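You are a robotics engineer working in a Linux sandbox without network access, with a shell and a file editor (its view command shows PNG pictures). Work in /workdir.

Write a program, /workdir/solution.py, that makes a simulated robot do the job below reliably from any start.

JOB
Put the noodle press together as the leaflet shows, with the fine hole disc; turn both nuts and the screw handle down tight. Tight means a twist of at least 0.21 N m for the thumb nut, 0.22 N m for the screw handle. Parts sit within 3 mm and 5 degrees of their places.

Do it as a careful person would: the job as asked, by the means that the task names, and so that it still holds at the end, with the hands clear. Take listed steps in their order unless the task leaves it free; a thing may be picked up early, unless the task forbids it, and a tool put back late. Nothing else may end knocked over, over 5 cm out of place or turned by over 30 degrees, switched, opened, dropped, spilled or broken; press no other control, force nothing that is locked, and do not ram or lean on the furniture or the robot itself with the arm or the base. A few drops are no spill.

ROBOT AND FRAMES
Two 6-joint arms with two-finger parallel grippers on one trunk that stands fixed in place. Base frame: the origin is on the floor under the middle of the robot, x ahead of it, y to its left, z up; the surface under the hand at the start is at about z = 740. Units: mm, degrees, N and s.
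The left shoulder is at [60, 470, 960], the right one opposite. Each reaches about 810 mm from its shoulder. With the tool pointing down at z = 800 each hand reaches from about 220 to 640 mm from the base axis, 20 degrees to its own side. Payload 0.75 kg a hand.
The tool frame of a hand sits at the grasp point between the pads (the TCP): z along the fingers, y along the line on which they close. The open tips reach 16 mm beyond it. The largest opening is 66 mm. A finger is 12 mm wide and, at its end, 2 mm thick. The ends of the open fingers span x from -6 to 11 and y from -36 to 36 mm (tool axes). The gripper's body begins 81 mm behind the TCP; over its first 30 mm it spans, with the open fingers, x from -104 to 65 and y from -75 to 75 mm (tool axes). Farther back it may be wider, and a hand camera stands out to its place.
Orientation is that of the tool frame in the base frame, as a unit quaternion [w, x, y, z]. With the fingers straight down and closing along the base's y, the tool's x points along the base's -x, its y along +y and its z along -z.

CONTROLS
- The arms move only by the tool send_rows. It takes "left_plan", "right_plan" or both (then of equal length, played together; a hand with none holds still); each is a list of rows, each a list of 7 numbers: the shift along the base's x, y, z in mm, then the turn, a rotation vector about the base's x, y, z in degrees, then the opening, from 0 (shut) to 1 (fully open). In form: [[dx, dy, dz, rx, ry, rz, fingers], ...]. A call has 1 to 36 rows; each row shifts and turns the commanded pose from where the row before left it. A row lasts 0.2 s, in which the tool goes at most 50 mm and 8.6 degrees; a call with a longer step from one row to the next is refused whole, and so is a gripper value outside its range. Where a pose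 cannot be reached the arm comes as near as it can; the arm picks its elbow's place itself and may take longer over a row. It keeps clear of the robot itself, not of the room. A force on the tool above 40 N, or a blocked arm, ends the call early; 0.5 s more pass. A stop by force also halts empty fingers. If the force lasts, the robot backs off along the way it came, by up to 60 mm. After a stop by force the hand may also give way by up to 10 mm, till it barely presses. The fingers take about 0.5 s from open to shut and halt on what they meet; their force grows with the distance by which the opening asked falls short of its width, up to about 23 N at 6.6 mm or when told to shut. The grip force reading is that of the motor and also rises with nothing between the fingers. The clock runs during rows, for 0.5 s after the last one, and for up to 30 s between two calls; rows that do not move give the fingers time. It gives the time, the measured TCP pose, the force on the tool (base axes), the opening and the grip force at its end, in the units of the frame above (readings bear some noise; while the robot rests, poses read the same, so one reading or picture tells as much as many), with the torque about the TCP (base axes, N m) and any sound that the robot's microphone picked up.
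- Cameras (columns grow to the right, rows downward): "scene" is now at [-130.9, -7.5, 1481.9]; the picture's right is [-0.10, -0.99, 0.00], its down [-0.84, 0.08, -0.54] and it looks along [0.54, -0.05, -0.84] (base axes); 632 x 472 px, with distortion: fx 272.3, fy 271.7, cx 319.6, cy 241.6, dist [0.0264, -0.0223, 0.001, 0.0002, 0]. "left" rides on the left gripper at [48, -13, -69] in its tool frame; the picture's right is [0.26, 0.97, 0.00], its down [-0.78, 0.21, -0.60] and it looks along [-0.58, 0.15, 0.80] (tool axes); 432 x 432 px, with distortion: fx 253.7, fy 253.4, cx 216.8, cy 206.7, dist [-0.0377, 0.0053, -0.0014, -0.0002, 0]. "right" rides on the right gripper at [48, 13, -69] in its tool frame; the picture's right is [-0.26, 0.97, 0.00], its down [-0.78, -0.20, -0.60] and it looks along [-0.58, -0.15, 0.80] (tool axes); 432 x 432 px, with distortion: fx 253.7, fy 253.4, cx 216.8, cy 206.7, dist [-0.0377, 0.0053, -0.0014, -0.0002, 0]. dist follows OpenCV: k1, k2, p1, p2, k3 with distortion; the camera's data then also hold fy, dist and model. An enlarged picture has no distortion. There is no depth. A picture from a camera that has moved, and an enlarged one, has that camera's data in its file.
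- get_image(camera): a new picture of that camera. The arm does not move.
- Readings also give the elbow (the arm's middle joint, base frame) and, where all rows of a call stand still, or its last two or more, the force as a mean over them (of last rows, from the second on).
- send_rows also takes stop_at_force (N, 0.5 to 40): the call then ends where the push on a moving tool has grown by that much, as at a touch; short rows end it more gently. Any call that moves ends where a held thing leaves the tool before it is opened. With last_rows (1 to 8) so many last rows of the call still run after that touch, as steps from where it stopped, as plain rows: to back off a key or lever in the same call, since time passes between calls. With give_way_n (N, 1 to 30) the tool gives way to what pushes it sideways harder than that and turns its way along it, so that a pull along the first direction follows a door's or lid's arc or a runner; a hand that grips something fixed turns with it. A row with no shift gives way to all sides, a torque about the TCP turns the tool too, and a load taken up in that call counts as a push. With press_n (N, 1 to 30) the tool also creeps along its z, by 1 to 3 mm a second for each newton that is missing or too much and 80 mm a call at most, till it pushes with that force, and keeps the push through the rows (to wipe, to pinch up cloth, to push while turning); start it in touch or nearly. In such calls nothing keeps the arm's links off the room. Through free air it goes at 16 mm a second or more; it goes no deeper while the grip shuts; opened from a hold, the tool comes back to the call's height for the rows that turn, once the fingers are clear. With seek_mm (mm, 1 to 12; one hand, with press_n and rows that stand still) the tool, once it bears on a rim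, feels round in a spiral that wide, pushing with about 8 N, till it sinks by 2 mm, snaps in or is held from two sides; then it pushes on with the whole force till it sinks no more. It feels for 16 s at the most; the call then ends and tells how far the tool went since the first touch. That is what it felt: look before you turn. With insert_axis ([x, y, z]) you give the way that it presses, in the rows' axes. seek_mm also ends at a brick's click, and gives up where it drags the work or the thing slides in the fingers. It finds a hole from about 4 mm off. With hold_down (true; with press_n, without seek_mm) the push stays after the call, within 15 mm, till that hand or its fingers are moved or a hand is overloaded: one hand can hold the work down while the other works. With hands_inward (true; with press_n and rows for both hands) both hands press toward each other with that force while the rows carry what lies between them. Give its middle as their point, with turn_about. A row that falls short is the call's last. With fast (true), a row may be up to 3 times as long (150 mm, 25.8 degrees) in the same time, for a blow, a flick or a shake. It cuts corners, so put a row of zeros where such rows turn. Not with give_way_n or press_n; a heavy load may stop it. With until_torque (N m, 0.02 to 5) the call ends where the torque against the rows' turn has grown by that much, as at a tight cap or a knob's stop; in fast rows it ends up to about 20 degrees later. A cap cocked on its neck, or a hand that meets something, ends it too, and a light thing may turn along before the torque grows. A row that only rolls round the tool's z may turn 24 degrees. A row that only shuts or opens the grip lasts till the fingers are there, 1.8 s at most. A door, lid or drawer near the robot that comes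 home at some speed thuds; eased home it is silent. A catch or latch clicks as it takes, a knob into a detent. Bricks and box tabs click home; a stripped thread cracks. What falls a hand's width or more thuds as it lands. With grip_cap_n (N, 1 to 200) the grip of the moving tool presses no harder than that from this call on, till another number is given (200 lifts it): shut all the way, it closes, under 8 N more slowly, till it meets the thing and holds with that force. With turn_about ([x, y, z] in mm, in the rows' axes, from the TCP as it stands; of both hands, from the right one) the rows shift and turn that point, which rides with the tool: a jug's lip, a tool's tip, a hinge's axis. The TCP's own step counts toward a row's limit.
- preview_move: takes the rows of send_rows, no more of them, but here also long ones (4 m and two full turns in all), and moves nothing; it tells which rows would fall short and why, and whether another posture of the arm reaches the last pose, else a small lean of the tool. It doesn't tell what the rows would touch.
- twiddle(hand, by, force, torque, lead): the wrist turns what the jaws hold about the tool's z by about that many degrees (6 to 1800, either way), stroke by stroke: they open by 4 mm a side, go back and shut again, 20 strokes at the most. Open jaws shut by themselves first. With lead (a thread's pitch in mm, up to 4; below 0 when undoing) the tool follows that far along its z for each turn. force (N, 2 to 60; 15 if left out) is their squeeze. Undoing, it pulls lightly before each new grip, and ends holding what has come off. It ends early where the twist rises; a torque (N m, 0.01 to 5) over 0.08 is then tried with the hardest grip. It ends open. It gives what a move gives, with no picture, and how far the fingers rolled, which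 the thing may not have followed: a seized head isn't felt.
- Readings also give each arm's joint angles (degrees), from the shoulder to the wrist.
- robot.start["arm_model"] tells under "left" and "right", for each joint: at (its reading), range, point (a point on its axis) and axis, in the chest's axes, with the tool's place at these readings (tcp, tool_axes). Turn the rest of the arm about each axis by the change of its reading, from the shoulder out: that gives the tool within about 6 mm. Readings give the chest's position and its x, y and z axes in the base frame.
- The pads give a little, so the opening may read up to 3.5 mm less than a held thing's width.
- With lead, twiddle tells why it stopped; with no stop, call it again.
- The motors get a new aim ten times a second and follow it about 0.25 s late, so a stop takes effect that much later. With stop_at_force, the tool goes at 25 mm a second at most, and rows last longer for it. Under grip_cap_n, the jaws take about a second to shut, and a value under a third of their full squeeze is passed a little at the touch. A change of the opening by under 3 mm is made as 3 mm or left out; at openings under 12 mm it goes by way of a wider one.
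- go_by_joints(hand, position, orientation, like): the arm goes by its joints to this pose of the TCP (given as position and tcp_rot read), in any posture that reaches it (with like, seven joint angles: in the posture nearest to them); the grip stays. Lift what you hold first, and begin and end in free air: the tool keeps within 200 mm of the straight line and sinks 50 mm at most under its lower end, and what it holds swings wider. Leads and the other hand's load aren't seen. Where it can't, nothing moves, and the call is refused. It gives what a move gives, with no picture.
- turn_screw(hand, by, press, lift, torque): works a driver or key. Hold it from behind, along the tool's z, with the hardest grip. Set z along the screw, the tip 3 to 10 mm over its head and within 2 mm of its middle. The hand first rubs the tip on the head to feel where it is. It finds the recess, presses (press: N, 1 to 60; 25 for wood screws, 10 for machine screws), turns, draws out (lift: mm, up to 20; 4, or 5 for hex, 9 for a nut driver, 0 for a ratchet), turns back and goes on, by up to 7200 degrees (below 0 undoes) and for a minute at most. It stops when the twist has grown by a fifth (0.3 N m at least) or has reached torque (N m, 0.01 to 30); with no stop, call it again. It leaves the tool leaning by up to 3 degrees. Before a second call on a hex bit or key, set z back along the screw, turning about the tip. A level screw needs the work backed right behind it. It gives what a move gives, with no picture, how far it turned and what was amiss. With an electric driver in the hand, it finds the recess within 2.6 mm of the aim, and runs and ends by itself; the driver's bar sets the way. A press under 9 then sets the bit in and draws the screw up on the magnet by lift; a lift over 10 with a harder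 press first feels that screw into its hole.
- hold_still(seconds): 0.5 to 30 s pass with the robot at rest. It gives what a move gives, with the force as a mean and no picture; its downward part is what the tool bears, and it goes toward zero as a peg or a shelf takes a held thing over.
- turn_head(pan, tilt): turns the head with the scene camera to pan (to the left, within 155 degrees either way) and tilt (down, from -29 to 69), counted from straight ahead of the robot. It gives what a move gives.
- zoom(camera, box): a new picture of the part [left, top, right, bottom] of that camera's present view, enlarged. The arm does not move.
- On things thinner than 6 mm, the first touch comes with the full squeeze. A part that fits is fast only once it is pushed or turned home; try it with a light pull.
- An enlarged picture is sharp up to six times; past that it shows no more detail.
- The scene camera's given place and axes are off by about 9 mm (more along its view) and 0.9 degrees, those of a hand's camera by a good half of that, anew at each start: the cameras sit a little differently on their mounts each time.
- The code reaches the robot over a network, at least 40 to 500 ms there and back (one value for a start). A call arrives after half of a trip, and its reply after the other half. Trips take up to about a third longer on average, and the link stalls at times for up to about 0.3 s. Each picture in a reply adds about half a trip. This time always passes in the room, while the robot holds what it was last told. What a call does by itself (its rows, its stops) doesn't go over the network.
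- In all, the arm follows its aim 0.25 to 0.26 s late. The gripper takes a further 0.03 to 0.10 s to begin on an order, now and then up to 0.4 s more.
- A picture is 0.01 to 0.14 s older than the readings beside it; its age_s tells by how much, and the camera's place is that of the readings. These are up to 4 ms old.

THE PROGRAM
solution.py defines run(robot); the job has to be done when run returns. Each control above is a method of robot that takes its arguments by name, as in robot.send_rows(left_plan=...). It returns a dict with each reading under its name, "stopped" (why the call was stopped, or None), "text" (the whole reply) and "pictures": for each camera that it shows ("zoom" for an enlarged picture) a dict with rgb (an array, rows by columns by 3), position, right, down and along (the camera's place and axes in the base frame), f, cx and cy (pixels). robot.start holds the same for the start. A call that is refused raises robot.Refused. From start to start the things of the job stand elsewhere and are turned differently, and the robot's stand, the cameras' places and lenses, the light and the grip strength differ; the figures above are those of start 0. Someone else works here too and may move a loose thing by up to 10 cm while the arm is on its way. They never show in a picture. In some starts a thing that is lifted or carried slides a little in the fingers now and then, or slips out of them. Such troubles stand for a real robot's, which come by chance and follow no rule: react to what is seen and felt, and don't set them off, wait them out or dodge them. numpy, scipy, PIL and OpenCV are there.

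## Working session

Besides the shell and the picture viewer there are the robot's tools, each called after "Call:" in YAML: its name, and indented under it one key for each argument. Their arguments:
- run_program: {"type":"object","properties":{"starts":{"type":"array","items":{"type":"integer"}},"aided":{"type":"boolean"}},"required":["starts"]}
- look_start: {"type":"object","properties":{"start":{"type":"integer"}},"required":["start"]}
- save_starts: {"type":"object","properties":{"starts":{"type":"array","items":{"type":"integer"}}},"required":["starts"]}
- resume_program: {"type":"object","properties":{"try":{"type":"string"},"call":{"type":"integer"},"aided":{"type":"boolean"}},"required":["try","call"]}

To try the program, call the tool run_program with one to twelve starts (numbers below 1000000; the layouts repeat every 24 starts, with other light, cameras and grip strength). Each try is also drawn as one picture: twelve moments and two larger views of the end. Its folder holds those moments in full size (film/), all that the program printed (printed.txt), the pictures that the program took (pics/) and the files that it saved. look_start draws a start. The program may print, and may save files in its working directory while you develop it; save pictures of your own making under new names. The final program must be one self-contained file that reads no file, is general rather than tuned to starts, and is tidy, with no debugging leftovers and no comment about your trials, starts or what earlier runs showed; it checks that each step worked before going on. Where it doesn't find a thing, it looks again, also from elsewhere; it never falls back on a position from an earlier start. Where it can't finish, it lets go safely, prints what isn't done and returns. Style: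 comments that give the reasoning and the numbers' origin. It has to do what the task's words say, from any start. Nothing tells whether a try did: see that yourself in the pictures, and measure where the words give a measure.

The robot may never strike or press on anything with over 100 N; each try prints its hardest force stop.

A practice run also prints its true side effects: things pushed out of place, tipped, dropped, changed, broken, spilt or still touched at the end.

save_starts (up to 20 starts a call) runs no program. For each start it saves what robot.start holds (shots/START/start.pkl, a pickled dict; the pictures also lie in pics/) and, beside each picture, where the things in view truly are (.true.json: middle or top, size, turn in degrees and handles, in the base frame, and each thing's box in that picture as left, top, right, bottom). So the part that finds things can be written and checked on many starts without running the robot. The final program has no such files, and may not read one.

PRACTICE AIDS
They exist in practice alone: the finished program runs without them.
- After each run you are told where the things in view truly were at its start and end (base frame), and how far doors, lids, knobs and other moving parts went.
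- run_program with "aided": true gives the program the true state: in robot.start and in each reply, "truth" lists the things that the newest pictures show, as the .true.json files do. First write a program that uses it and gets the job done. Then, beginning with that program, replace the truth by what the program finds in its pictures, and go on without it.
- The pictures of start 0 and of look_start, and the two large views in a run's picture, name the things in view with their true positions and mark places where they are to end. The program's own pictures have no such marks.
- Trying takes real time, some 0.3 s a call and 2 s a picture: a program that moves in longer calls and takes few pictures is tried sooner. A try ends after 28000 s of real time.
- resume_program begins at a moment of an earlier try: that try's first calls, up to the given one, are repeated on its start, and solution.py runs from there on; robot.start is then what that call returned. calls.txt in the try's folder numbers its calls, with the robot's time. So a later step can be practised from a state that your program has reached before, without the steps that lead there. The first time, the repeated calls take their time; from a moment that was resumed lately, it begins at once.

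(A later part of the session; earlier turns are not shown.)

Call:
run_program:
  starts: [0,1,2,3,4,5,6,7,8,9,10,11]
  aided: true

```text
start 0: the program ran to its end; ended at 371 s after 234 calls; force stops 0; side effects: np dish is still touched; picture: runs/033_start0/film.png
truly, at the start (base frame, mm): press frame middle [466.0, -44.0, 850.0], turned -123.0 degrees; catch dish middle [427.0, 390.0, 748.0], turned -143.0 degrees; fine hole disc middle [300.0, 240.0, 753.0], turned -90.0 degrees; press barrel middle [298.0, 62.0, 770.0], turned 52.0 degrees; press piston middle [324.0, -210.0, 777.0], turned 111.0 degrees; cross bar middle [456.0, -425.0, 751.0], turned -172.0 degrees; thumb nut middle [421.0, -228.0, 748.0], turned 3.0 degrees; thumb nut middle [317.0, -88.0, 748.0], turned -164.0 degrees; screw handle middle [289.0, -315.0, 752.0], turned 161.0 degrees; star disc middle [300.0, 140.0, 753.0], turned -90.0 degrees
truly, at the end (base frame, mm): press frame middle [388.0, -162.0, 850.0], turned -128.0 degrees; catch dish middle [278.0, 430.0, 1085.0], turned -38.0 degrees; fine hole disc middle [300.0, 240.0, 753.0], turned -90.0 degrees; press barrel middle [298.0, 62.0, 770.0], turned 52.0 degrees; press piston middle [302.0, -524.0, 777.0], turned 11.0 degrees; cross bar middle [456.0, -425.0, 751.0], turned -172.0 degrees; thumb nut middle [492.0, -262.0, 748.0], turned 10.0 degrees; thumb nut middle [317.0, -88.0, 748.0], turned -164.0 degrees; screw handle middle [289.0, -315.0, 752.0], turned 161.0 degrees
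1  0.  -0.   0.3] err [1.3 0.4 0. ] tilt 0.1/0
    [222] scene sees block   ok sc 0.83 n 163 sur 0.2 d [-0.6  0.5  1.   0.   0.   0. ]
    [222] scene sees piston  ok sc 0.77 n 126 sur 1.0 d [-1.5 -1.2  0.3 -0.   0.  -0.1] err [ 4.9 -1.7 -5.5] tilt 0.1/0
    [222] scene sees disc    ok sc 0.90 n 61 sur 0.1 d [ 0.3  0.1 -0.5  0.   0.   0.6] err [   1.4 -100.     0.5] tilt 0.0/0
    [222] scene sees disc    ok sc 0.91 n 61 sur 0.0 d [ 0.2  0.1 -0.4  0.   0.  -0.2] err [ 1.2 -0.1  0.5] tilt 0.0/0
    [222] scene sees first nut ok sc 0.98 n 50 sur 0.0 d [ 0.1 -0.1 -0.1 -0.   0.   0. ] err [ 1.8 -0.2  1.8] tilt 0.0/0
    [222] scene sees second nut ok sc 0.80 n 44 sur 0.0 d [ 0.1  0.1 -0.   0.   0.  -0. ] err [2.3 0.1 1.8] tilt 0.0/0
== checkpoint 222 dish t=338 cpu=676
Trying again, as neither hand gets the dish to its place.
[222 t=338]   PUT ASIDE
Trying again, as there is no room to put the dish down.
    [234] scene sees frame   ok sc 0.83 n 640 sur 0.5 d [ 0.2 -0.1 -0.3 -0.1 -0.1  0. ] err [ 3.5  0.5 -0. ] tilt 0.2/0
    [234] scene sees bar     ok sc 0.97 n 269 sur 0.1 d [ 0.5 -0.3 -0.6  0.   0.  -0. ] err [ 2.9 -0.1  6.1] tilt 0.1/0
    [234] scene sees screw   ok sc 0.72 n 138 sur 0.0 d [-0.1  0.1  0.1 -0.   0.  -0. ] err [ 2.3 -0.6 -0.5] tilt 93.0/93
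    [234] scene sees barrel  ok sc 0.78 n 160 sur 0.8 d [-1.1 -0.2  2.   0.  -0.   0.3] err [1.6 0.6 0.1] tilt 0.1/0
    [234] scene sees block   ok sc 0.84 n 163 sur 0.2 d [-0.6  0.5  0.9  0.   0.  -0. ]
    [234] scene sees piston  ok sc 0.78 n 125 sur 0.0 d [-0.1  0.1  0.1 -0.  -0.  -0. ] err [ 4.9 -1.6 -5.5] tilt 0.1/0
    [234] scene sees disc    ok sc 0.88 n 61 sur 0.0 d [ 0.3 -0.  -0.4  0.   0.  -0.2] err [   1.4 -100.2    0.5] tilt 0.1/0
    [234] scene sees disc    ok sc 0.87 n 61 sur 0.0 d [ 0.2  0.1 -0.4  0.   0.   0.1] err [ 1.2 -0.2  0.5] tilt 0.0/0
    [234] scene sees first nut ok sc 0.97 n 50 sur 0.0 d [ 0.1 -0.  -0.1 -0.   0.   0. ] err [ 1.8 -0.2  1.8] tilt 0.0/0
    [234] scene sees second nut ok sc 0.87 n 44 sur 0.0 d [-0.  -0.1 -0.1  0.   0.   0. ] err [2.3 0.  1.8] tilt 0.0/0
== checkpoint 234 dish t=338 cpu=912
Trying again, as neither hand gets the dish to its place.
[234 t=338]   PUT ASIDE
Trying again, as there is no room to put the dish down.
Giving up, as the dish could not be put in its place.
[234 t=338]   PUT ASIDE
While clearing the hands: there is no room to put the dish down.
Not done: dish, disc, barrel, piston, bar, first nut, second nut, screw
[234 t=338] END cpu 1140

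start 1: the program ran to its end; ended at 1641 s after 1048 calls; force stops 0; side effects: none; picture: runs/033_start1/film.png
truly, at the start (base frame, mm): press frame middle [390.0, 58.0, 850.0], turned 7.0 degrees; catch dish middle [620.0, 393.0, 748.0], turned -11.0 degrees; fine hole disc middle [354.0, 294.0, 753.0], turned -82.0 degrees; press barrel middle [558.0, 169.0, 770.0], turned -99.0 degrees; press piston middle [359.0, -69.0, 777.0], turned 86.0 degrees; cross bar middle [398.0, -306.0, 751.0], turned 117.0 degrees; thumb nut middle [553.0, -223.0, 748.0], turned -153.0 degrees; thumb nut middle [489.0, -177.0, 748.0], turned 157.0 degrees; screw handle middle [536.0, -85.0, 752.0], turned -69.0 degrees; star disc middle [350.0, 190.0, 753.0], turned -90.0 degrees
truly, at the end (base frame, mm): press frame middle [327.0, 81.0, 850.0], turned -9.0 degrees; catch dish middle [330.0, 79.0, 762.0], turned -131.0 degrees; fine hole disc middle [328.0, 81.0, 816.0], turned -103.0 degrees; press barrel middle [328.0, 81.0, 848.0], turned -46.0 degrees; press piston middle [329.0, 80.0, 855.0], turned 85.0 degrees; cross bar middle [328.0, 80.0, 941.0], turned -9.0 degrees; thumb nut middle [553.0, -223.0, 748.0], turned -153.0 degrees; thumb nut middle [253.0, 92.0, 952.0], turned 79.0 degrees; screw handle middle [536.0, -85.0, 752.0], turned -69.0 degrees
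crept [-0.4  0.3 -0.3  0.   0.   0. ]
    crept [ 0.3  0.1 -0.   0.1 -0.1  0. ]
    crept [ 0.2  0.3 -0.2  0.  -0.   0. ]
    crept [ 0.   0.2  0.3 -0.   0.  -0. ]
    crept [-0.1  0.3  0.   0.1 -0.   0. ]
Trying again, as the first nut is not to be found.
    [949] scene sees frame   ok sc 0.79 n 371 sur 0.2 d [ 0.6  0.1 -1.  -0.  -0.   0. ] err [-0.6  2.4 -0.1] tilt 0.0/0
    [949] scene sees screw   ok sc 0.76 n 139 sur 0.1 d [ 0.5 -0.  -0.5  0.  -0.  -0. ] err [-1.   1.6 -0.7] tilt 93.1/93
    [949] scene sees block   ok sc 0.92 n 188 sur 0.4 d [-0.9  0.6  1.3  0.   0.  -0. ]
    [949] scene sees disc    ok sc 0.94 n 64 sur 0.0 d [ 0.1  0.  -0.2  0.  -0.   0.2] err [ 20.4 111.1 -62.6] tilt 0.3/0
    [949] scene sees second nut ok sc 0.86 n 49 sur 0.0 d [ 0.1 -0.  -0.1  0.   0.   0. ] err [-2.7  1.7  1.8] tilt 0.1/0
== checkpoint 949 first nut t=1446 cpu=139
[949 t=1446]   SWEEP first nut
    crept [-0.3  0.5 -0.2  0.1 -0.1 -0. ]
    crept [-0.   0.3 -0.   0.  -0.1 -0.1]
    crept [-0.1  0.3  0.  -0.  -0.1  0. ]
    crept [ 0.3  0.1 -0.  -0.  -0.1  0. ]
    crept [-0.   0.4  0.2 -0.   0.  -0. ]
    crept [-0.   0.4  0.1 -0.1 -0.1  0.1]
    crept [ 0.2  0.4 -0.   0.  -0.  -0. ]
    crept [-0.3 -0.1  0.1 -0.1 -0.1 -0. ]
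    crept [ 0.2 -0.   0.3  0.  -0.  -0. ]
Trying again, as the first nut is not to be found.
    [1006] scene sees frame   ok sc 0.79 n 371 sur 0.2 d [ 0.7  0.1 -1.1  0.  -0.   0. ] err [-0.6  2.4 -0.1] tilt 0.0/0
    [1006] scene sees screw   ok sc 0.76 n 139 sur 0.1 d [ 0.5 -0.  -0.5  0.  -0.  -0. ] err [-1.   1.6 -0.8] tilt 93.1/93
    [1006] scene sees block   ok sc 0.92 n 188 sur 0.3 d [-0.8  0.6  1.2  0.   0.  -0. ]
    [1006] scene sees disc    ok sc 0.94 n 64 sur 0.0 d [ 0.1  0.  -0.2  0.  -0.   0.3] err [ 20.4 111.1 -62.6] tilt 0.3/0
    [1006] scene sees second nut ok sc 0.85 n 49 sur 0.0 d [ 0.1 -0.  -0.1  0.   0.  -0. ] err [-2.7  1.7  1.8] tilt 0.1/0
== checkpoint 1006 first nut t=1543 cpu=145
[1006 t=1543]   SWEEP first nut
    crept [-0.2  0.3  0.1  0.1 -0.1  0. ]
    crept [-0.3  0.  -0.   0.  -0.1 -0. ]
    crept [-0.1  0.2 -0.3  0.  -0.1 -0. ]
    crept [ 0.3  0.1  0.3 -0.1 -0.1 -0. ]
    crept [ 0.3 -0.   0.1 -0.   0.  -0. ]
    crept [ 0.1  0.2  0.3 -0.  -0.  -0.1]
    crept [ 0.5  0.1 -0.1  0.  -0.1 -0. ]
    crept [ 0.2  0.1  0.2 -0.  -0.   0. ]
Trying again, as the first nut is not to be found.
Giving up, as the first nut could not be put in its place.
Not done: first nut, second nut, screw
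[1048 t=1640] END cpu 147

start 2: the program ran to its end; ended at 440 s after 274 calls; force stops 0; side effects: np dish is still touched; picture: runs/033_start2/film.png
truly, at the start (base frame, mm): press frame middle [492.0, 72.0, 850.0], turned -56.0 degrees; catch dish middle [597.0, 384.0, 748.0], turned 99.0 degrees; fine hole disc middle [403.0, 335.0, 753.0], turned -95.0 degrees; press barrel middle [661.0, 207.0, 770.0], turned -179.0 degrees; press piston middle [445.0, -98.0, 777.0], turned 94.0 degrees; cross bar middle [619.0, -207.0, 751.0], turned -112.0 degrees; thumb nut middle [521.0, -314.0, 748.0], turned -154.0 degrees; thumb nut middle [649.0, 52.0, 748.0], turned -13.0 degrees; screw handle middle [335.0, -87.0, 752.0], turned 21.0 degrees; star disc middle [400.0, 240.0, 753.0], turned -90.0 degrees
truly, at the end (base frame, mm): press frame middle [397.0, -143.0, 850.0], turned -98.0 degrees; catch dish middle [277.0, 514.0, 1086.0], turned 147.0 degrees; fine hole disc middle [403.0, 335.0, 753.0], turned -95.0 degrees; press barrel middle [661.0, 207.0, 770.0], turned -179.0 degrees; press piston middle [518.0, -525.0, 777.0], turned 72.0 degrees; cross bar middle [619.0, -207.0, 751.0], turned -112.0 degrees; thumb nut middle [521.0, -314.0, 748.0], turned -154.0 degrees; thumb nut middle [649.0, 52.0, 748.0], turned -13.0 degrees; screw handle middle [493.0, -421.0, 752.0], turned -79.0 degrees; star disc middle [400.0, 240.0, 753.0], turned -90.0 degrees
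0.2  0.6 -0.   0.   0.3] err [ 1.3 -1.3  0. ] tilt 0.0/0
    [259] scene sees block   ok sc 0.90 n 178 sur 0.2 d [-0.8  0.4  1.   0.   0.  -0. ]
    [259] scene sees piston  ok sc 0.80 n 125 sur 0.1 d [ 0.3 -0.3 -0.1 -0.   0.  -0. ] err [ 2.3 -2.4 -5.5] tilt 0.1/0
    [259] scene sees disc    ok sc 0.88 n 61 sur 0.0 d [ 0.2  0.1 -0.3  0.   0.   0. ] err [ 1.9 -0.3  0.5] tilt 0.0/0
    [259] scene sees disc    ok sc 0.87 n 62 sur 0.0 d [ 0.3  0.1 -0.4 -0.   0.   0. ] err [2.  0.1 0.5] tilt 0.0/0
    [259] scene sees first nut ok sc 0.78 n 45 sur 0.0 d [ 0.1  0.  -0.1 -0.   0.   0. ] err [ 1.5 -0.9  1.8] tilt 0.0/0
    [259] scene sees second nut ok sc 0.71 n 48 sur 0.0 d [ 0.1 -0.1 -0.1  0.   0.   0. ] err [ 0.3 -0.3  1.8] tilt 0.0/0
== checkpoint 259 dish t=403 cpu=452
Trying again, as neither hand gets the dish to its place.
[259 t=403]   PUT ASIDE
Trying again, as there is no room to put the dish down.
    [274] scene sees frame   ok sc 0.70 n 649 sur 0.6 d [-0.1  0.   0.4 -0.1 -0.1  0. ] err [ 2.7  0.7 -0. ] tilt 0.3/0
    [274] scene sees bar     ok sc 0.85 n 270 sur 0.1 d [ 0.8 -0.2 -0.9 -0.   0.  -0. ] err [ 0.1 -0.5  6.1] tilt 0.1/0
    [274] scene sees screw   ok sc 0.73 n 140 sur 0.1 d [ 0.5 -0.3 -0.5  0.  -0.  -0. ] err [ 2.3 -0.8 -0.4] tilt 93.0/93
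    [274] scene sees barrel  ok sc 0.84 n 128 sur 0.1 d [-0.7 -0.2  0.6 -0.   0.  -0. ] err [ 1.3 -1.3  0. ] tilt 0.1/0
    [274] scene sees block   ok sc 0.90 n 178 sur 0.2 d [-0.8  0.4  1.1  0.   0.1 -0. ]
    [274] scene sees piston  ok sc 0.79 n 125 sur 0.0 d [ 0.1 -0.2 -0.1 -0.   0.  -0. ] err [ 2.3 -2.4 -5.5] tilt 0.1/0
    [274] scene sees disc    ok sc 0.88 n 61 sur 0.0 d [ 0.2  0.1 -0.3  0.   0.   0. ] err [ 2.  -0.3  0.5] tilt 0.0/0
    [274] scene sees disc    ok sc 0.91 n 62 sur 0.0 d [ 0.3  0.1 -0.4 -0.   0.   0. ] err [2.  0.1 0.5] tilt 0.0/0
    [274] scene sees first nut ok sc 0.80 n 45 sur 0.0 d [ 0.1  0.1 -0.1 -0.   0.   0. ] err [ 1.5 -0.8  1.8] tilt 0.0/0
    [274] scene sees second nut ok sc 0.70 n 48 sur 0.0 d [ 0.1 -0.  -0.1  0.   0.   0. ] err [ 0.3 -0.3  1.8] tilt 0.0/0
== checkpoint 274 dish t=403 cpu=495
Trying again, as neither hand gets the dish to its place.
[274 t=403]   PUT ASIDE
Trying again, as there is no room to put the dish down.
Giving up, as the dish could not be put in its place.
[274 t=403]   PUT ASIDE
While clearing the hands: there is no room to put the dish down.
Not done: dish, disc, barrel, piston, bar, first nut, second nut, screw
[274 t=403] END cpu 536

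start 3: the program ran to its end; ended at 1156 s after 544 calls; force stops 0; side effects: none; picture: runs/033_start3/film.png
truly, at the start (base frame, mm): press frame middle [455.0, 49.0, 850.0], turned 86.0 degrees; catch dish middle [471.0, 416.0, 748.0], turned 177.0 degrees; fine hole disc middle [349.0, 285.0, 753.0], turned -104.0 degrees; press barrel middle [457.0, 273.0, 770.0], turned -92.0 degrees; press piston middle [628.0, -211.0, 777.0], turned -84.0 degrees; cross bar middle [446.0, -194.0, 751.0], turned -78.0 degrees; thumb nut middle [323.0, -136.0, 748.0], turned 81.0 degrees; thumb nut middle [327.0, -39.0, 748.0], turned -52.0 degrees; screw handle middle [339.0, -240.0, 752.0], turned 17.0 degrees; star disc middle [350.0, 190.0, 753.0], turned -90.0 degrees; noodle press leaflet middle [672.0, 79.0, 873.0], turned -82.0 degrees
truly, at the end (base frame, mm): press frame middle [486.0, 231.0, 850.0], turned 116.0 degrees; catch dish middle [275.0, 462.0, 748.0], turned 98.0 degrees; fine hole disc middle [349.0, 285.0, 753.0], turned -104.0 degrees; press barrel middle [449.0, 351.0, 770.0], turned -89.0 degrees; press piston middle [628.0, -211.0, 777.0], turned -84.0 degrees; cross bar middle [446.0, -194.0, 751.0], turned -78.0 degrees; thumb nut middle [323.0, -136.0, 748.0], turned 81.0 degrees; thumb nut middle [327.0, -39.0, 748.0], turned -52.0 degrees; screw handle middle [339.0, -240.0, 752.0], turned 17.0 degrees
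 -2.5  0.5] tilt 0.1/0
    [446] scene sees first nut ok sc 0.90 n 61 sur 0.0 d [ 0.2 -0.  -0.3  0.   0.   0. ] err [-1.3 -0.9  1.8] tilt 0.0/0
    [446] scene sees second nut ok sc 0.84 n 63 sur 0.0 d [ 0.1 -0.  -0.2  0.   0.  -0.4] err [-1.2 -0.6  1.8] tilt 0.0/0
[446 t=893]   SWEEP frame
    crept [-0.  -0.3 -0.2  0.1  0.   0.1]
    crept [ 0.3 -0.5  0.2 -0.1 -0.  -0.1]
    crept [ 0.3 -0.2  0.1  0.   0.1  0. ]
    crept [-0.2 -0.1  0.3 -0.   0.   0. ]
    crept [-0.2  0.3  0.2  0.1 -0.1 -0. ]
    crept [-0.4 -0.3  0.2  0.   0.1  0.1]
    crept [-0.5 -0.4 -0.1  0.1  0.   0. ]
    crept [ 0.2 -0.2  0.3  0.  -0.   0. ]
    crept [-0.5  0.4 -0.2  0.  -0.1  0.1]
    crept [ 0.2 -0.1  0.2  0.1  0.  -0. ]
    crept [-0.4 -0.1 -0.2  0.   0.1  0. ]
Trying again, as the frame is not to be found.
    [505] scene sees bar     ok sc 0.90 n 360 sur 0.2 d [ 0.7 -0.3 -0.9 -0.   0.   0. ] err [-1.7 -1.6  6. ] tilt 0.1/0
    [505] scene sees screw   ok sc 0.66 n 163 sur 0.0 d [ 0.2 -0.1 -0.4 -0.   0.  -0. ] err [-1.9 -0.1 -0.5] tilt 93.0/93
    [505] scene sees barrel  ok sc 0.92 n 159 sur 0.5 d [-1.3 -0.7  1.6  0.  -0.  -0. ] err [-1.  -2.5  0.1] tilt 0.1/0
    [505] scene sees block   ok sc 0.92 n 212 sur 0.4 d [-0.9  0.6  1.2  0.   0.1 -0. ]
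    [505] scene sees piston  ok sc 0.81 n 131 sur 0.0 d [ 0.3 -0.  -0.2 -0.  -0.  -0. ] err [ 0.5 -3.1 -5.5] tilt 0.1/0
    [505] scene sees disc    ok sc 0.91 n 70 sur 0.1 d [ 0.3  0.2 -0.5 -0.   0.   0. ] err [ -0.4 -97.    0.4] tilt 0.1/0
    [505] scene sees disc    ok sc 0.88 n 69 sur 0.1 d [ 0.3  0.2 -0.5 -0.   0.   0.1] err [-0.7 -2.5  0.5] tilt 0.1/0
    [505] scene sees first nut ok sc 0.93 n 61 sur 0.0 d [ 0.2 -0.  -0.3  0.   0.  -0.1] err [-1.3 -0.9  1.8] tilt 0.0/0
    [505] scene sees second nut ok sc 0.85 n 62 sur 0.0 d [ 0.1 -0.  -0.2  0.   0.   0.3] err [-1.2 -0.6  1.8] tilt 0.0/0
[505 t=1024]   SWEEP frame
    crept [-0.1 -0.1 -0.3 -0.   0.1  0. ]
    crept [ 0.1 -0.  -0.3  0.   0.1  0. ]
    crept [-0.3 -0.1 -0.1  0.  -0.  -0. ]
    crept [-0.  -0.5 -0.  -0.   0.1  0.1]
    crept [ 0.2 -0.2  0.2 -0.   0.  -0. ]
    crept [-0.4 -0.2  0.2  0.  -0.1  0.1]
    crept [-0.1 -0.5 -0.   0.  -0.  -0. ]
    crept [ 0.1 -0.1 -0.5 -0.   0.   0. ]
    crept [ 0.2 -0.2  0.3  0.1 -0.   0.1]
    crept [ 0.   0.3 -0.3 -0.1  0.1  0. ]
Trying again, as the frame is not to be found.
Giving up, as the dish could not be put in its place.
Not done: dish, disc, barrel, piston, bar, first nut, second nut, screw
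[544 t=1156] END cpu 318

start 4: the program did not end by itself; ended at 11 s after 18 calls; force stops 0; side effects: none; picture: runs/033_start4/film.png
truly, at the start (base frame, mm): press frame middle [477.0, -5.0, 850.0], turned -112.0 degrees; catch dish middle [453.0, 224.0, 748.0], turned -71.0 degrees; fine hole disc middle [294.0, 147.0, 753.0], turned -89.0 degrees; press barrel middle [353.0, -212.0, 770.0], turned -157.0 degrees; press piston middle [308.0, -38.0, 777.0], turned 84.0 degrees; cross bar middle [457.0, -530.0, 751.0], turned -163.0 degrees; thumb nut middle [431.0, -238.0, 748.0], turned 84.0 degrees; thumb nut middle [488.0, -189.0, 748.0], turned 164.0 degrees; screw handle middle [373.0, -331.0, 752.0], turned -75.0 degrees; star disc middle [300.0, 40.0, 753.0], turned -90.0 degrees; noodle press leaflet middle [739.0, -91.0, 873.0], turned -97.0 degrees
truly, at the end (base frame, mm): press frame middle [477.0, -5.0, 850.0], turned -112.0 degrees; catch dish middle [453.0, 224.0, 748.0], turned -71.0 degrees; fine hole disc middle [294.0, 147.0, 753.0], turned -89.0 degrees; press barrel middle [353.0, -212.0, 770.0], turned -157.0 degrees; press piston middle [308.0, -38.0, 777.0], turned 84.0 degrees; cross bar middle [457.0, -530.0, 751.0], turned -163.0 degrees; thumb nut middle [431.0, -238.0, 748.0], turned 84.0 degrees; thumb nut middle [488.0, -189.0, 748.0], turned 164.0 degrees; screw handle middle [373.0, -331.0, 752.0], turned -75.0 degrees
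    [18] scene sees leaflet ok sc 0.33 n 750 sur 5.7 d [ 75.  -10.9  -8.4  -1.9   0.7  -5.9]
    [18] scene sees frame   ok sc 0.20 n 575 sur 0.9 d [55.5 46.2  4.2  0.  -0.3 98.6] err [-11.9  -1.4  -0. ] tilt 0.1/0
    [18] scene sees bar     ok sc 0.28 n 303 sur 14.9 d [-11.1  15.1   9.1   0.   -0.2  -7.2] err [-9.9 -3.   6.1] tilt 0.0/0
    [18] scene sees dish    ok sc 0.06 n 399 sur 2.5 d [-159.4 -160.2   -1.9   -0.1    0.    -0. ] err [-15.   -2.2   0.5] tilt 0.0/0

start 5: the program ran to its end; ended at 211 s after 134 calls; force stops 0; side effects: np barrel is still touched; picture: runs/033_start5/film.png
truly, at the start (base frame, mm): press frame middle [504.0, 248.0, 850.0], turned 4.0 degrees; catch dish middle [501.0, 454.0, 748.0], turned -2.0 degrees; fine hole disc middle [352.0, 489.0, 753.0], turned -84.0 degrees; press barrel middle [357.0, 291.0, 770.0], turned -90.0 degrees; press piston middle [466.0, 119.0, 777.0], turned 162.0 degrees; cross bar middle [567.0, -83.0, 751.0], turned -53.0 degrees; thumb nut middle [309.0, 210.0, 748.0], turned 83.0 degrees; thumb nut middle [357.0, -85.0, 748.0], turned 50.0 degrees; screw handle middle [339.0, -240.0, 752.0], turned -30.0 degrees; star disc middle [350.0, 390.0, 753.0], turned -90.0 degrees
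truly, at the end (base frame, mm): press frame middle [504.0, 248.0, 850.0], turned 4.0 degrees; catch dish middle [271.0, 480.0, 748.0], turned 3.0 degrees; fine hole disc middle [352.0, 489.0, 753.0], turned -84.0 degrees; press barrel middle [356.0, 286.0, 771.0], turned -100.0 degrees; press piston middle [466.0, 119.0, 777.0], turned 162.0 degrees; cross bar middle [567.0, -83.0, 751.0], turned -53.0 degrees; thumb nut middle [309.0, 210.0, 748.0], turned 83.0 degrees; thumb nut middle [357.0, -85.0, 748.0], turned 50.0 degrees; screw handle middle [339.0, -240.0, 752.0], turned -30.0 degrees; star disc middle [350.0, 390.0, 753.0], turned -90.0 degrees; noodle press leaflet middle [795.0, 248.0, 873.0], turned -93.0 degrees
131 sur 0.0 d [ 0.2  0.  -0.2 -0.  -0.  -0. ] err [-1.8  2.2 -5.5] tilt 0.0/0
    [114] scene sees disc    ok sc 0.94 n 63 sur 0.0 d [ 0.   0.1 -0.1  0.  -0.   0. ] err [-5.3  0.7  0.5] tilt 0.0/0
    [114] scene sees disc    ok sc 0.89 n 63 sur 0.0 d [ 0.1  0.1 -0.2  0.  -0.   0. ] err [-4.4  0.7  0.5] tilt 0.0/0
    [114] scene sees first nut ok sc 0.93 n 53 sur 0.0 d [ 0.1 -0.  -0.2  0.   0.   0.6] err [-1.2  1.6  1.8] tilt 0.0/0
    [114] scene sees second nut ok sc 0.89 n 54 sur 0.0 d [ 0.1  0.1 -0.2 -0.   0.   0. ] err [-2.8  1.7  1.8] tilt 0.0/0
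== checkpoint 114 dish t=147 cpu=36
[114 t=147] PICK barrel left cost 2.9 from [353.5 292.2 740. ] to [331.4 105.  740. ] ASIDE tilt 20 w 50
  !! sound at 115 ['heard: thud']
    crept [-0.6  0.6 -0.3 -0.  -0.1 -0. ]
    [117] left sees barrel  ok sc 1.00 n 101 sur 1.3 d [ 0.4  1.   0.9 -0.3  0.   0. ] err [-3.2  1.7  0. ] tilt 0.1/0
    crept [-0.5  0.4 -0.3 -0.  -0.1 -0.1]
    [119] left sees barrel  ok sc 0.90 n 139 sur 0.5 d [ 0.   0.2 -0.2 -0.2  0.1  0. ] err [-3.1  2.   0. ] tilt 0.2/0
    settle left in 5: [ 0.5 -1.3 -0.5 -0.2  0.   0. ]
    crept [-0.4  0.8 -0.2 -0.1 -0.  -0.1]
    [125] left sees barrel  ok sc 0.86 n 164 sur 0.3 d [ 0.1 -0.  -0.  -0.1  0.   1.6] err [-3.  2.  0.] tilt 0.2/0
    settle left in 1: [ 0.   0.2  0.   0.1 -0.   0. ]
    crept [-0.2  0.6 -0.  -0.  -0.1  0.1]
    [127] left sees barrel  ok sc 0.87 n 159 sur 0.2 d [ 0.2  0.   0.2 -0.  -0.   0.4] err [-2.9  2.   0. ] tilt 0.2/0
    crept [-0.4  0.5  0.1  0.  -0.1  0. ]
    [132] left sees barrel  NO sc 0.28 n 174 sur 13.1 d [-3.9  2.3 -0.1  2.1 -1.3  0.4] err [-1.2  4.8 24.3] tilt 0.7/1
    [133] left sees barrel  NO sc 0.30 n 188 sur 5.3 d [ 15.3  11.4  -0.3   9.  -12.    0.2] err [-1.1  4.8 24.4] tilt 0.7/1
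Trying again, as the barrel is not as it should be in the fingers.
[134 t=210]   PUT ASIDE
Trying again, as there is no free way for the left hand.
Trying again, as there is no free way for the left hand.
[134 t=210]   PUT ASIDE
Trying again, as there is no free way for the left hand.
Trying again, as there is no free way for the left hand.
[134 t=210]   PUT ASIDE
Trying again, as there is no free way for the left hand.
Giving up, as the dish could not be put in its place.
[134 t=210]   PUT ASIDE
While clearing the hands: there is no free way for the left hand.
While clearing the hands: there is no free way for the left hand.
Not done: dish, disc, barrel, piston, bar, first nut, second nut, screw
[134 t=210] END cpu 184

start 6: the program ran to its end; ended at 334 s after 217 calls; force stops 0; side effects: np dish is still touched; picture: runs/033_start6/film.png
truly, at the start (base frame, mm): press frame middle [498.0, -227.0, 850.0], turned 177.0 degrees; catch dish middle [488.0, 131.0, 748.0], turned -154.0 degrees; fine hole disc middle [353.0, 89.0, 753.0], turned -94.0 degrees; press barrel middle [339.0, 157.0, 770.0], turned -1.0 degrees; press piston middle [439.0, -90.0, 777.0], turned 174.0 degrees; cross bar middle [483.0, -483.0, 751.0], turned -129.0 degrees; thumb nut middle [356.0, -186.0, 748.0], turned 46.0 degrees; thumb nut middle [643.0, -285.0, 748.0], turned 173.0 degrees; screw handle middle [328.0, -431.0, 752.0], turned -120.0 degrees; star disc middle [350.0, -10.0, 753.0], turned -90.0 degrees
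truly, at the end (base frame, mm): press frame middle [498.0, -227.0, 850.0], turned 177.0 degrees; catch dish middle [278.0, -425.0, 1085.0], turned -112.0 degrees; fine hole disc middle [353.0, 89.0, 753.0], turned -94.0 degrees; press barrel middle [339.0, 157.0, 770.0], turned -1.0 degrees; press piston middle [439.0, -90.0, 777.0], turned 174.0 degrees; cross bar middle [483.0, -483.0, 751.0], turned -129.0 degrees; thumb nut middle [356.0, -186.0, 748.0], turned 46.0 degrees; thumb nut middle [643.0, -285.0, 748.0], turned 173.0 degrees; screw handle middle [328.0, -431.0, 752.0], turned -120.0 degrees
[197] scene sees disc    ok sc 0.96 n 71 sur 0.0 d [ 0. -0.  0.  0. -0. -0.] err [ -3.2 -93.5   0.5] tilt 0.0/0
    [197] scene sees disc    ok sc 0.94 n 72 sur 0.0 d [-0.1 -0.1  0.2  0.  -0.   0. ] err [-0.4  6.3  0.5] tilt 0.1/0
    [197] scene sees first nut ok sc 0.76 n 57 sur 0.0 d [ 0.1  0.  -0.1  0.   0.   0. ] err [1.4 4.6 1.8] tilt 0.0/0
    [197] scene sees second nut ok sc 0.80 n 40 sur 0.0 d [ 0.1  0.  -0.1  0.   0.  -0. ] err [2.1 7.1 1.8] tilt 0.0/0
    [197] scene sees barrel  NO sc 0.08 n 176 sur 0.2 d [150.2 361.9  -1.1   0.   -0.1  -0.1] err [-0.9  6.7  0. ] tilt 0.0/0
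== checkpoint 197 dish t=245 cpu=191
Trying again, as the screw is in the frame's way.
[197 t=245]   PUT ASIDE
Trying again, as there is no room to put the dish down.
    [217] scene sees frame   ok sc 0.84 n 573 sur 0.0 d [ 0.3 -0.1 -0.4  0.   0.   0. ] err [ 2.9  5.1 -0. ] tilt 0.3/0
    [217] scene sees bar     ok sc 0.87 n 300 sur 0.0 d [-0.3  0.2  0.4  0.   0.   0. ] err [2.6 5.7 6.1] tilt 0.1/0
    [217] scene sees screw   ok sc 0.76 n 154 sur 0.0 d [ 0.3 -0.3 -0.5  0.  -0.   0. ] err [ 3.4  3.2 -0.5] tilt 93.0/93
    [217] scene sees barrel  NO sc 0.39 n 187 sur 0.4 d [-0.8 -0.2  1.5  0.   0.   1.2] err [-0.9  6.7  0. ] tilt 0.0/0
[217 t=245]   FORGET barrel [338.1 163.7 740. ]
    [217] scene sees block   ok sc 0.76 n 182 sur 0.1 d [-0.4  0.4  0.5  0.   0.  -0. ]
    [217] scene sees piston  ok sc 0.74 n 148 sur 0.0 d [ 0.1  0.  -0.   0.  -0.  -0. ] err [ 1.6  5.  -5.5] tilt 0.2/0
    [217] scene sees disc    ok sc 0.97 n 71 sur 0.0 d [ 0. -0. -0.  0. -0. -0.] err [ -3.2 -93.5   0.5] tilt 0.1/0
    [217] scene sees disc    ok sc 0.94 n 72 sur 0.0 d [-0.1 -0.   0.1 -0.  -0.   0. ] err [-0.5  6.3  0.5] tilt 0.1/0
    [217] scene sees first nut ok sc 0.75 n 57 sur 0.0 d [ 0.1 -0.  -0.1  0.   0.   0. ] err [1.4 4.5 1.8] tilt 0.0/0
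    [217] scene sees second nut ok sc 0.80 n 40 sur 0.0 d [ 0.1 -0.  -0.1  0.   0.   0. ] err [2.1 7.1 1.8] tilt 0.0/0
    [217] scene sees barrel  NO sc 0.10 n 176 sur 0.1 d [149.6 359.3   2.6  -0.1   0.   -0.1] err [-0.9  6.6  0. ] tilt 0.0/0
== checkpoint 217 dish t=245 cpu=317
Trying again, as the screw is in the frame's way.
[217 t=245]   PUT ASIDE
Trying again, as there is no room to put the dish down.
Giving up, as the dish could not be put in its place.
[217 t=245]   PUT ASIDE
While clearing the hands: there is no room to put the dish down.
Not done: dish, disc, barrel, piston, bar, first nut, second nut, screw
[217 t=245] END cpu 438

start 7: the program ran to its end; ended at 523 s after 347 calls; force stops 0; side effects: none; picture: runs/033_start7/film.png
truly, at the start (base frame, mm): press frame middle [366.0, -89.0, 850.0], turned -173.0 degrees; catch dish middle [463.0, 290.0, 748.0], turned 50.0 degrees; fine hole disc middle [300.0, 240.0, 753.0], turned -90.0 degrees; press barrel middle [402.0, 42.0, 770.0], turned 158.0 degrees; press piston middle [296.0, -452.0, 777.0], turned 172.0 degrees; cross bar middle [437.0, -454.0, 751.0], turned -44.0 degrees; thumb nut middle [566.0, -155.0, 748.0], turned 167.0 degrees; thumb nut middle [368.0, -301.0, 748.0], turned -25.0 degrees; screw handle middle [511.0, -291.0, 752.0], turned 34.0 degrees; star disc middle [300.0, 140.0, 753.0], turned -90.0 degrees; noodle press leaflet middle [723.0, -64.0, 873.0], turned -92.0 degrees
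truly, at the end (base frame, mm): press frame middle [367.0, -64.0, 850.0], turned -161.0 degrees; catch dish middle [331.0, -161.0, 759.0], turned -66.0 degrees; fine hole disc middle [300.0, 240.0, 753.0], turned -90.0 degrees; press barrel middle [400.0, 45.0, 770.0], turned 157.0 degrees; press piston middle [296.0, -452.0, 777.0], turned 172.0 degrees; cross bar middle [437.0, -454.0, 751.0], turned -44.0 degrees; thumb nut middle [566.0, -155.0, 748.0], turned 167.0 degrees; thumb nut middle [368.0, -301.0, 748.0], turned -25.0 degrees; screw handle middle [511.0, -291.0, 752.0], turned 34.0 degrees
  [260] scene sees first nut ok sc 0.86 n 49 sur 0.0 d [ 0.1 -0.  -0.1  0.   0.   0. ] err [-9.4  2.4  1.8] tilt 0.0/0
    [260] scene sees second nut ok sc 0.74 n 55 sur 0.0 d [ 0.1 -0.1 -0.1  0.   0.   0.1] err [-9.3  1.6  1.8] tilt 0.0/0
== checkpoint 260 dish t=358 cpu=85
[260 t=358]   SWEEP dish
    crept [-0.4 -0.2  0.1  0.   0.  -0. ]
    crept [ 0.1 -0.1 -0.3 -0.1  0.  -0.1]
    crept [-0.2 -0.2 -0.1  0.   0.   0. ]
    crept [ 0.  -0.1  0.3 -0.1  0.  -0.1]
    crept [ 0.1 -0.3 -0.  -0.   0.  -0. ]
    crept [ 0.  -0.3  0.3 -0.1 -0.  -0.1]
    crept [-0.2  0.3  0.   0.   0.1  0. ]
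    crept [ 0.3  0.6  0.1  0.  -0.  -0. ]
    crept [-0.1  0.4  0.1 -0.   0.  -0. ]
    crept [ 0.   0.4  0.3  0.   0.1 -0.1]
Trying again, as the dish is not to be found.
    [311] scene sees frame   ok sc 0.71 n 620 sur 0.2 d [ 0.7 -0.1 -1.1 -0.  -0.   0. ] err [-8.9  1.9 -0. ] tilt 0.0/0
    [311] scene sees bar     ok sc 0.83 n 324 sur 0.0 d [ 0.2 -0.1 -0.2  0.  -0.  -0. ] err [-8.9  1.8  6.1] tilt 0.3/0
    [311] scene sees screw   ok sc 0.74 n 130 sur 0.0 d [ 0.2 -0.1 -0.2  0.   0.   0. ] err [-10.4   3.   -0.5] tilt 93.1/93
    [311] scene sees barrel  ok sc 0.72 n 171 sur 1.0 d [-1.7 -0.2  2.3  0.   0.   0.2] err [-9.7  2.4  0.1] tilt 0.0/0
    [311] scene sees block   ok sc 0.78 n 195 sur 0.3 d [-0.7  0.6  1.1  0.   0.  -0. ]
    [311] scene sees piston  ok sc 0.86 n 153 sur 0.1 d [ 0.1 -0.1 -0.2 -0.1 -0.   0. ] err [-8.8  1.1 -5.5] tilt 0.3/0
    [311] scene sees disc    ok sc 0.88 n 75 sur 0.0 d [ 0.2  0.1 -0.3  0.   0.   0.3] err [-11.    2.4   0.5] tilt 0.1/0
    [311] scene sees disc    ok sc 0.86 n 74 sur 0.0 d [ 0.2  0.1 -0.4  0.   0.   0.3] err [-10.8 -97.7   0.5] tilt 0.1/0
    [311] scene sees first nut ok sc 0.84 n 49 sur 0.0 d [ 0.  -0.  -0.1 -0.   0.   0. ] err [-9.5  2.4  1.8] tilt 0.0/0
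    [311] scene sees second nut ok sc 0.74 n 55 sur 0.0 d [ 0.1 -0.1 -0.1  0.   0.   0. ] err [-9.3  1.6  1.8] tilt 0.0/0
== checkpoint 311 dish t=441 cpu=103
[311 t=441]   SWEEP dish
    crept [-0.2 -0.2  0.  -0.   0.  -0. ]
    crept [-0.1 -0.3 -0.  -0.  -0.  -0. ]
    crept [-0.1 -0.4  0.2  0.1 -0.   0. ]
    crept [ 0.   0.2 -0.3  0.   0.   0. ]
    crept [ 0.2  0.3  0.2 -0.1 -0.   0. ]
    crept [-0.   0.4  0.1  0.1 -0.  -0.1]
    crept [-0.1  0.6  0.2  0.1  0.  -0. ]
Trying again, as the dish is not to be found.
Giving up, as the dish could not be put in its place.
Not done: dish, disc, barrel, piston, bar, first nut, second nut, screw
[347 t=522] END cpu 116

start 8: the program ran to its end; ended at 1687 s after 1205 calls; force stops 0; side effects: none; picture: runs/033_start8/film.png
truly, at the start (base frame, mm): press frame middle [469.0, 40.0, 850.0], turned -112.0 degrees; catch dish middle [477.0, 424.0, 748.0], turned -123.0 degrees; fine hole disc middle [305.0, 291.0, 753.0], turned -91.0 degrees; press barrel middle [455.0, 257.0, 770.0], turned 177.0 degrees; press piston middle [524.0, -154.0, 777.0], turned -167.0 degrees; cross bar middle [529.0, -400.0, 751.0], turned -153.0 degrees; thumb nut middle [346.0, -171.0, 748.0], turned 15.0 degrees; thumb nut middle [371.0, -362.0, 748.0], turned -34.0 degrees; screw handle middle [464.0, -249.0, 752.0], turned -1.0 degrees; star disc middle [300.0, 190.0, 753.0], turned -90.0 degrees; noodle press leaflet middle [729.0, -12.0, 873.0], turned -98.0 degrees
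truly, at the end (base frame, mm): press frame middle [392.0, -159.0, 850.0], turned 178.0 degrees; catch dish middle [406.0, -168.0, 762.0], turned 24.0 degrees; fine hole disc middle [392.0, -158.0, 816.0], turned -86.0 degrees; press barrel middle [392.0, -159.0, 848.0], turned 56.0 degrees; press piston middle [392.0, -160.0, 855.0], turned 45.0 degrees; cross bar middle [392.0, -159.0, 941.0], turned 178.0 degrees; thumb nut middle [317.0, -156.0, 952.0], turned -47.0 degrees; thumb nut middle [467.0, -162.0, 952.0], turned -44.0 degrees; screw handle middle [392.0, -159.0, 945.0], turned -112.0 degrees
0. ]
[1148 t=1580]   stroke screw [1.6 2.6 1.1] off [ 0.5  0.5  0.8  0.3 -0.1 -0. ] open 17.2 29.3
    crept [-0.2 -0.2  0.1  0.  -0.  -0. ]
    [1153] right sees frame   ok sc 0.77 n 187 sur 0.0 d [-0.1  0.3 -0.   0.   0.   0. ] err [ 0.5 -1.6 -0. ] tilt 0.1/0
    [1153] right sees screw   ok sc 0.69 n 204 sur 1.4 d [-0.1 -0.   2.1  0.   0.1  0.6] err [ 0.8 -2.1 -2.8] tilt 1.1/0
    settle right in 5: [-0.5  2.3 -0.5 -0.1  0.1  0.3]
[1161 t=1604]   stroke screw [1.5 1.8 1.1] off [ 0.2 -0.9  0.8  0.1  0.2 -0.3] open 17.2 28.4
    [1166] right sees frame   ok sc 0.76 n 193 sur 0.0 d [-0.   0.2 -0.1  0.  -0.   0. ] err [ 0.5 -1.6 -0. ] tilt 0.1/0
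    [1166] right sees screw   ok sc 0.53 n 205 sur 0.6 d [-0.2 -0.1  1.2 -0.   0.3  0.5] err [ 0.8 -2.2 -3.1] tilt 1.0/0
    settle right in 2: [ 0.8  0.   0.1  0.   0.  -0.2]
[1171 t=1623]   stroke screw [1.5 0.4 1. ] off [ 0.8  1.  -0.5 -0.  -0.3 -0. ] open 17.2 28.9
    [1176] right sees frame   ok sc 0.81 n 197 sur 0.0 d [ 0.1  0.3  0.1  0.  -0.   0. ] err [ 0.5 -1.6 -0. ] tilt 0.1/0
    [1176] right sees screw   ok sc 0.54 n 211 sur 2.0 d [-0.1 -0.2  2.6 -0.1  0.   0.7] err [ 0.8 -2.2 -2.7] tilt 1.1/0
    settle right in 1: [-0.1  0.   1.6 -0.2  0.2  0.2]
[1180 t=1641]   stroke screw [ 1.6 -0.2  1.1] off [ 0.7  0.6 -1.   0.2 -0.2  0.2] open 17.2 29.4
    [1185] right sees frame   ok sc 0.81 n 199 sur 0.0 d [-0.1  0.3 -0.   0.   0.   0. ] err [ 0.5 -1.6 -0. ] tilt 0.1/0
    [1185] right sees screw   ok sc 0.51 n 209 sur 1.5 d [-0.2 -0.1  2.2 -0.   0.1  0.2] err [ 0.7 -2.2 -2.5] tilt 1.1/0
    settle right in 2: [-0.6 -0.8 -0.2 -0.2  0.2  0.1]
[1190 t=1660]   stroke screw [ 1.6 -0.9  1.1] off [0.8 1.6 2.3 0.  0.  0.2] open 17.2 29.3
  !! stop at call 1191 send_rows stopped in row 21 (right hand): the torque grew by the amount asked; the commanded pose is now the measured one
[1200 t=1679]   TWIST 0.32 idle 0.07 17.3
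    crept [ 0.  -0.3 -0.   0.2 -0.  -0. ]
    [1203] right sees frame   ok sc 0.76 n 230 sur 0.3 d [ 0.2  0.4 -0.4  0.1 -0.1  0. ] err [ 0.5 -1.6 -0. ] tilt 0.1/0
    [1204] right sees screw   ok sc 0.57 n 194 sur 0.9 d [-0.4  0.1  0.3  0.3 -0.2  1.6] err [ 0.1 -2.4 -4.2] tilt 0.9/0
[1204 t=1681]   inspected screw [  0.3  -1.4 152.3] tilt 0.9
    TRUTH press frame [392.0, -159.0, 850.0] 178.0 0 [740.0, 960.0]
    TRUTH screw handle [392.0, -159.0, 945.0] -112.0 0 [895.0, 994.0]
[1204 t=1681] ADVANCED screw True
The press is put together, and the nuts and the screw are tight.
[1205 t=1687] END cpu 153

start 9: the program ran to its end; ended at 1471 s after 1028 calls; force stops 0; side effects: none; picture: runs/033_start9/film.png
truly, at the start (base frame, mm): press frame middle [514.0, 57.0, 850.0], turned -57.0 degrees; catch dish middle [483.0, 297.0, 748.0], turned 82.0 degrees; fine hole disc middle [350.0, 290.0, 753.0], turned -90.0 degrees; press barrel middle [607.0, 240.0, 770.0], turned -119.0 degrees; press piston middle [319.0, -102.0, 777.0], turned -174.0 degrees; cross bar middle [534.0, -236.0, 751.0], turned -99.0 degrees; thumb nut middle [421.0, -231.0, 748.0], turned 79.0 degrees; thumb nut middle [623.0, -307.0, 748.0], turned 156.0 degrees; screw handle middle [426.0, -121.0, 752.0], turned -174.0 degrees; star disc middle [350.0, 190.0, 753.0], turned -90.0 degrees
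truly, at the end (base frame, mm): press frame middle [485.0, 251.0, 850.0], turned -78.0 degrees; catch dish middle [399.0, 230.0, 757.0], turned -159.0 degrees; fine hole disc middle [485.0, 251.0, 816.0], turned 105.0 degrees; press barrel middle [484.0, 251.0, 848.0], turned -153.0 degrees; press piston middle [485.0, 251.0, 855.0], turned 172.0 degrees; cross bar middle [485.0, 252.0, 941.0], turned -77.0 degrees; thumb nut middle [501.0, 177.0, 952.0], turned 92.0 degrees; thumb nut middle [469.0, 324.0, 952.0], turned -133.0 degrees; screw handle middle [485.0, 252.0, 945.0], turned 179.0 degrees
 crept [ 0.3  0.5  0.2  0.1 -0.  -0. ]
    [971] left sees frame   ok sc 0.87 n 253 sur 0.1 d [-0.3  0.3  0.   0.1  0.   0. ] err [-0.5 -2.  -0.1] tilt 0.2/0
    [971] left sees screw   ok sc 0.60 n 216 sur 1.6 d [-0.3  0.1  2.1 -0.   0.1  0.1] err [ 0.4 -2.  -4.3] tilt 1.5/0
    settle left in 5: [-0.3  1.1 -0.1 -0.2 -0.3 -0.2]
[979 t=1371]   stroke screw [1.4 0.3 1.3] off [ 0.2  0.5 -1.9  0.1  0.3  0.1] open 17.0 32.6
    crept [ 0.3  0.2 -0.1 -0.   0.1  0. ]
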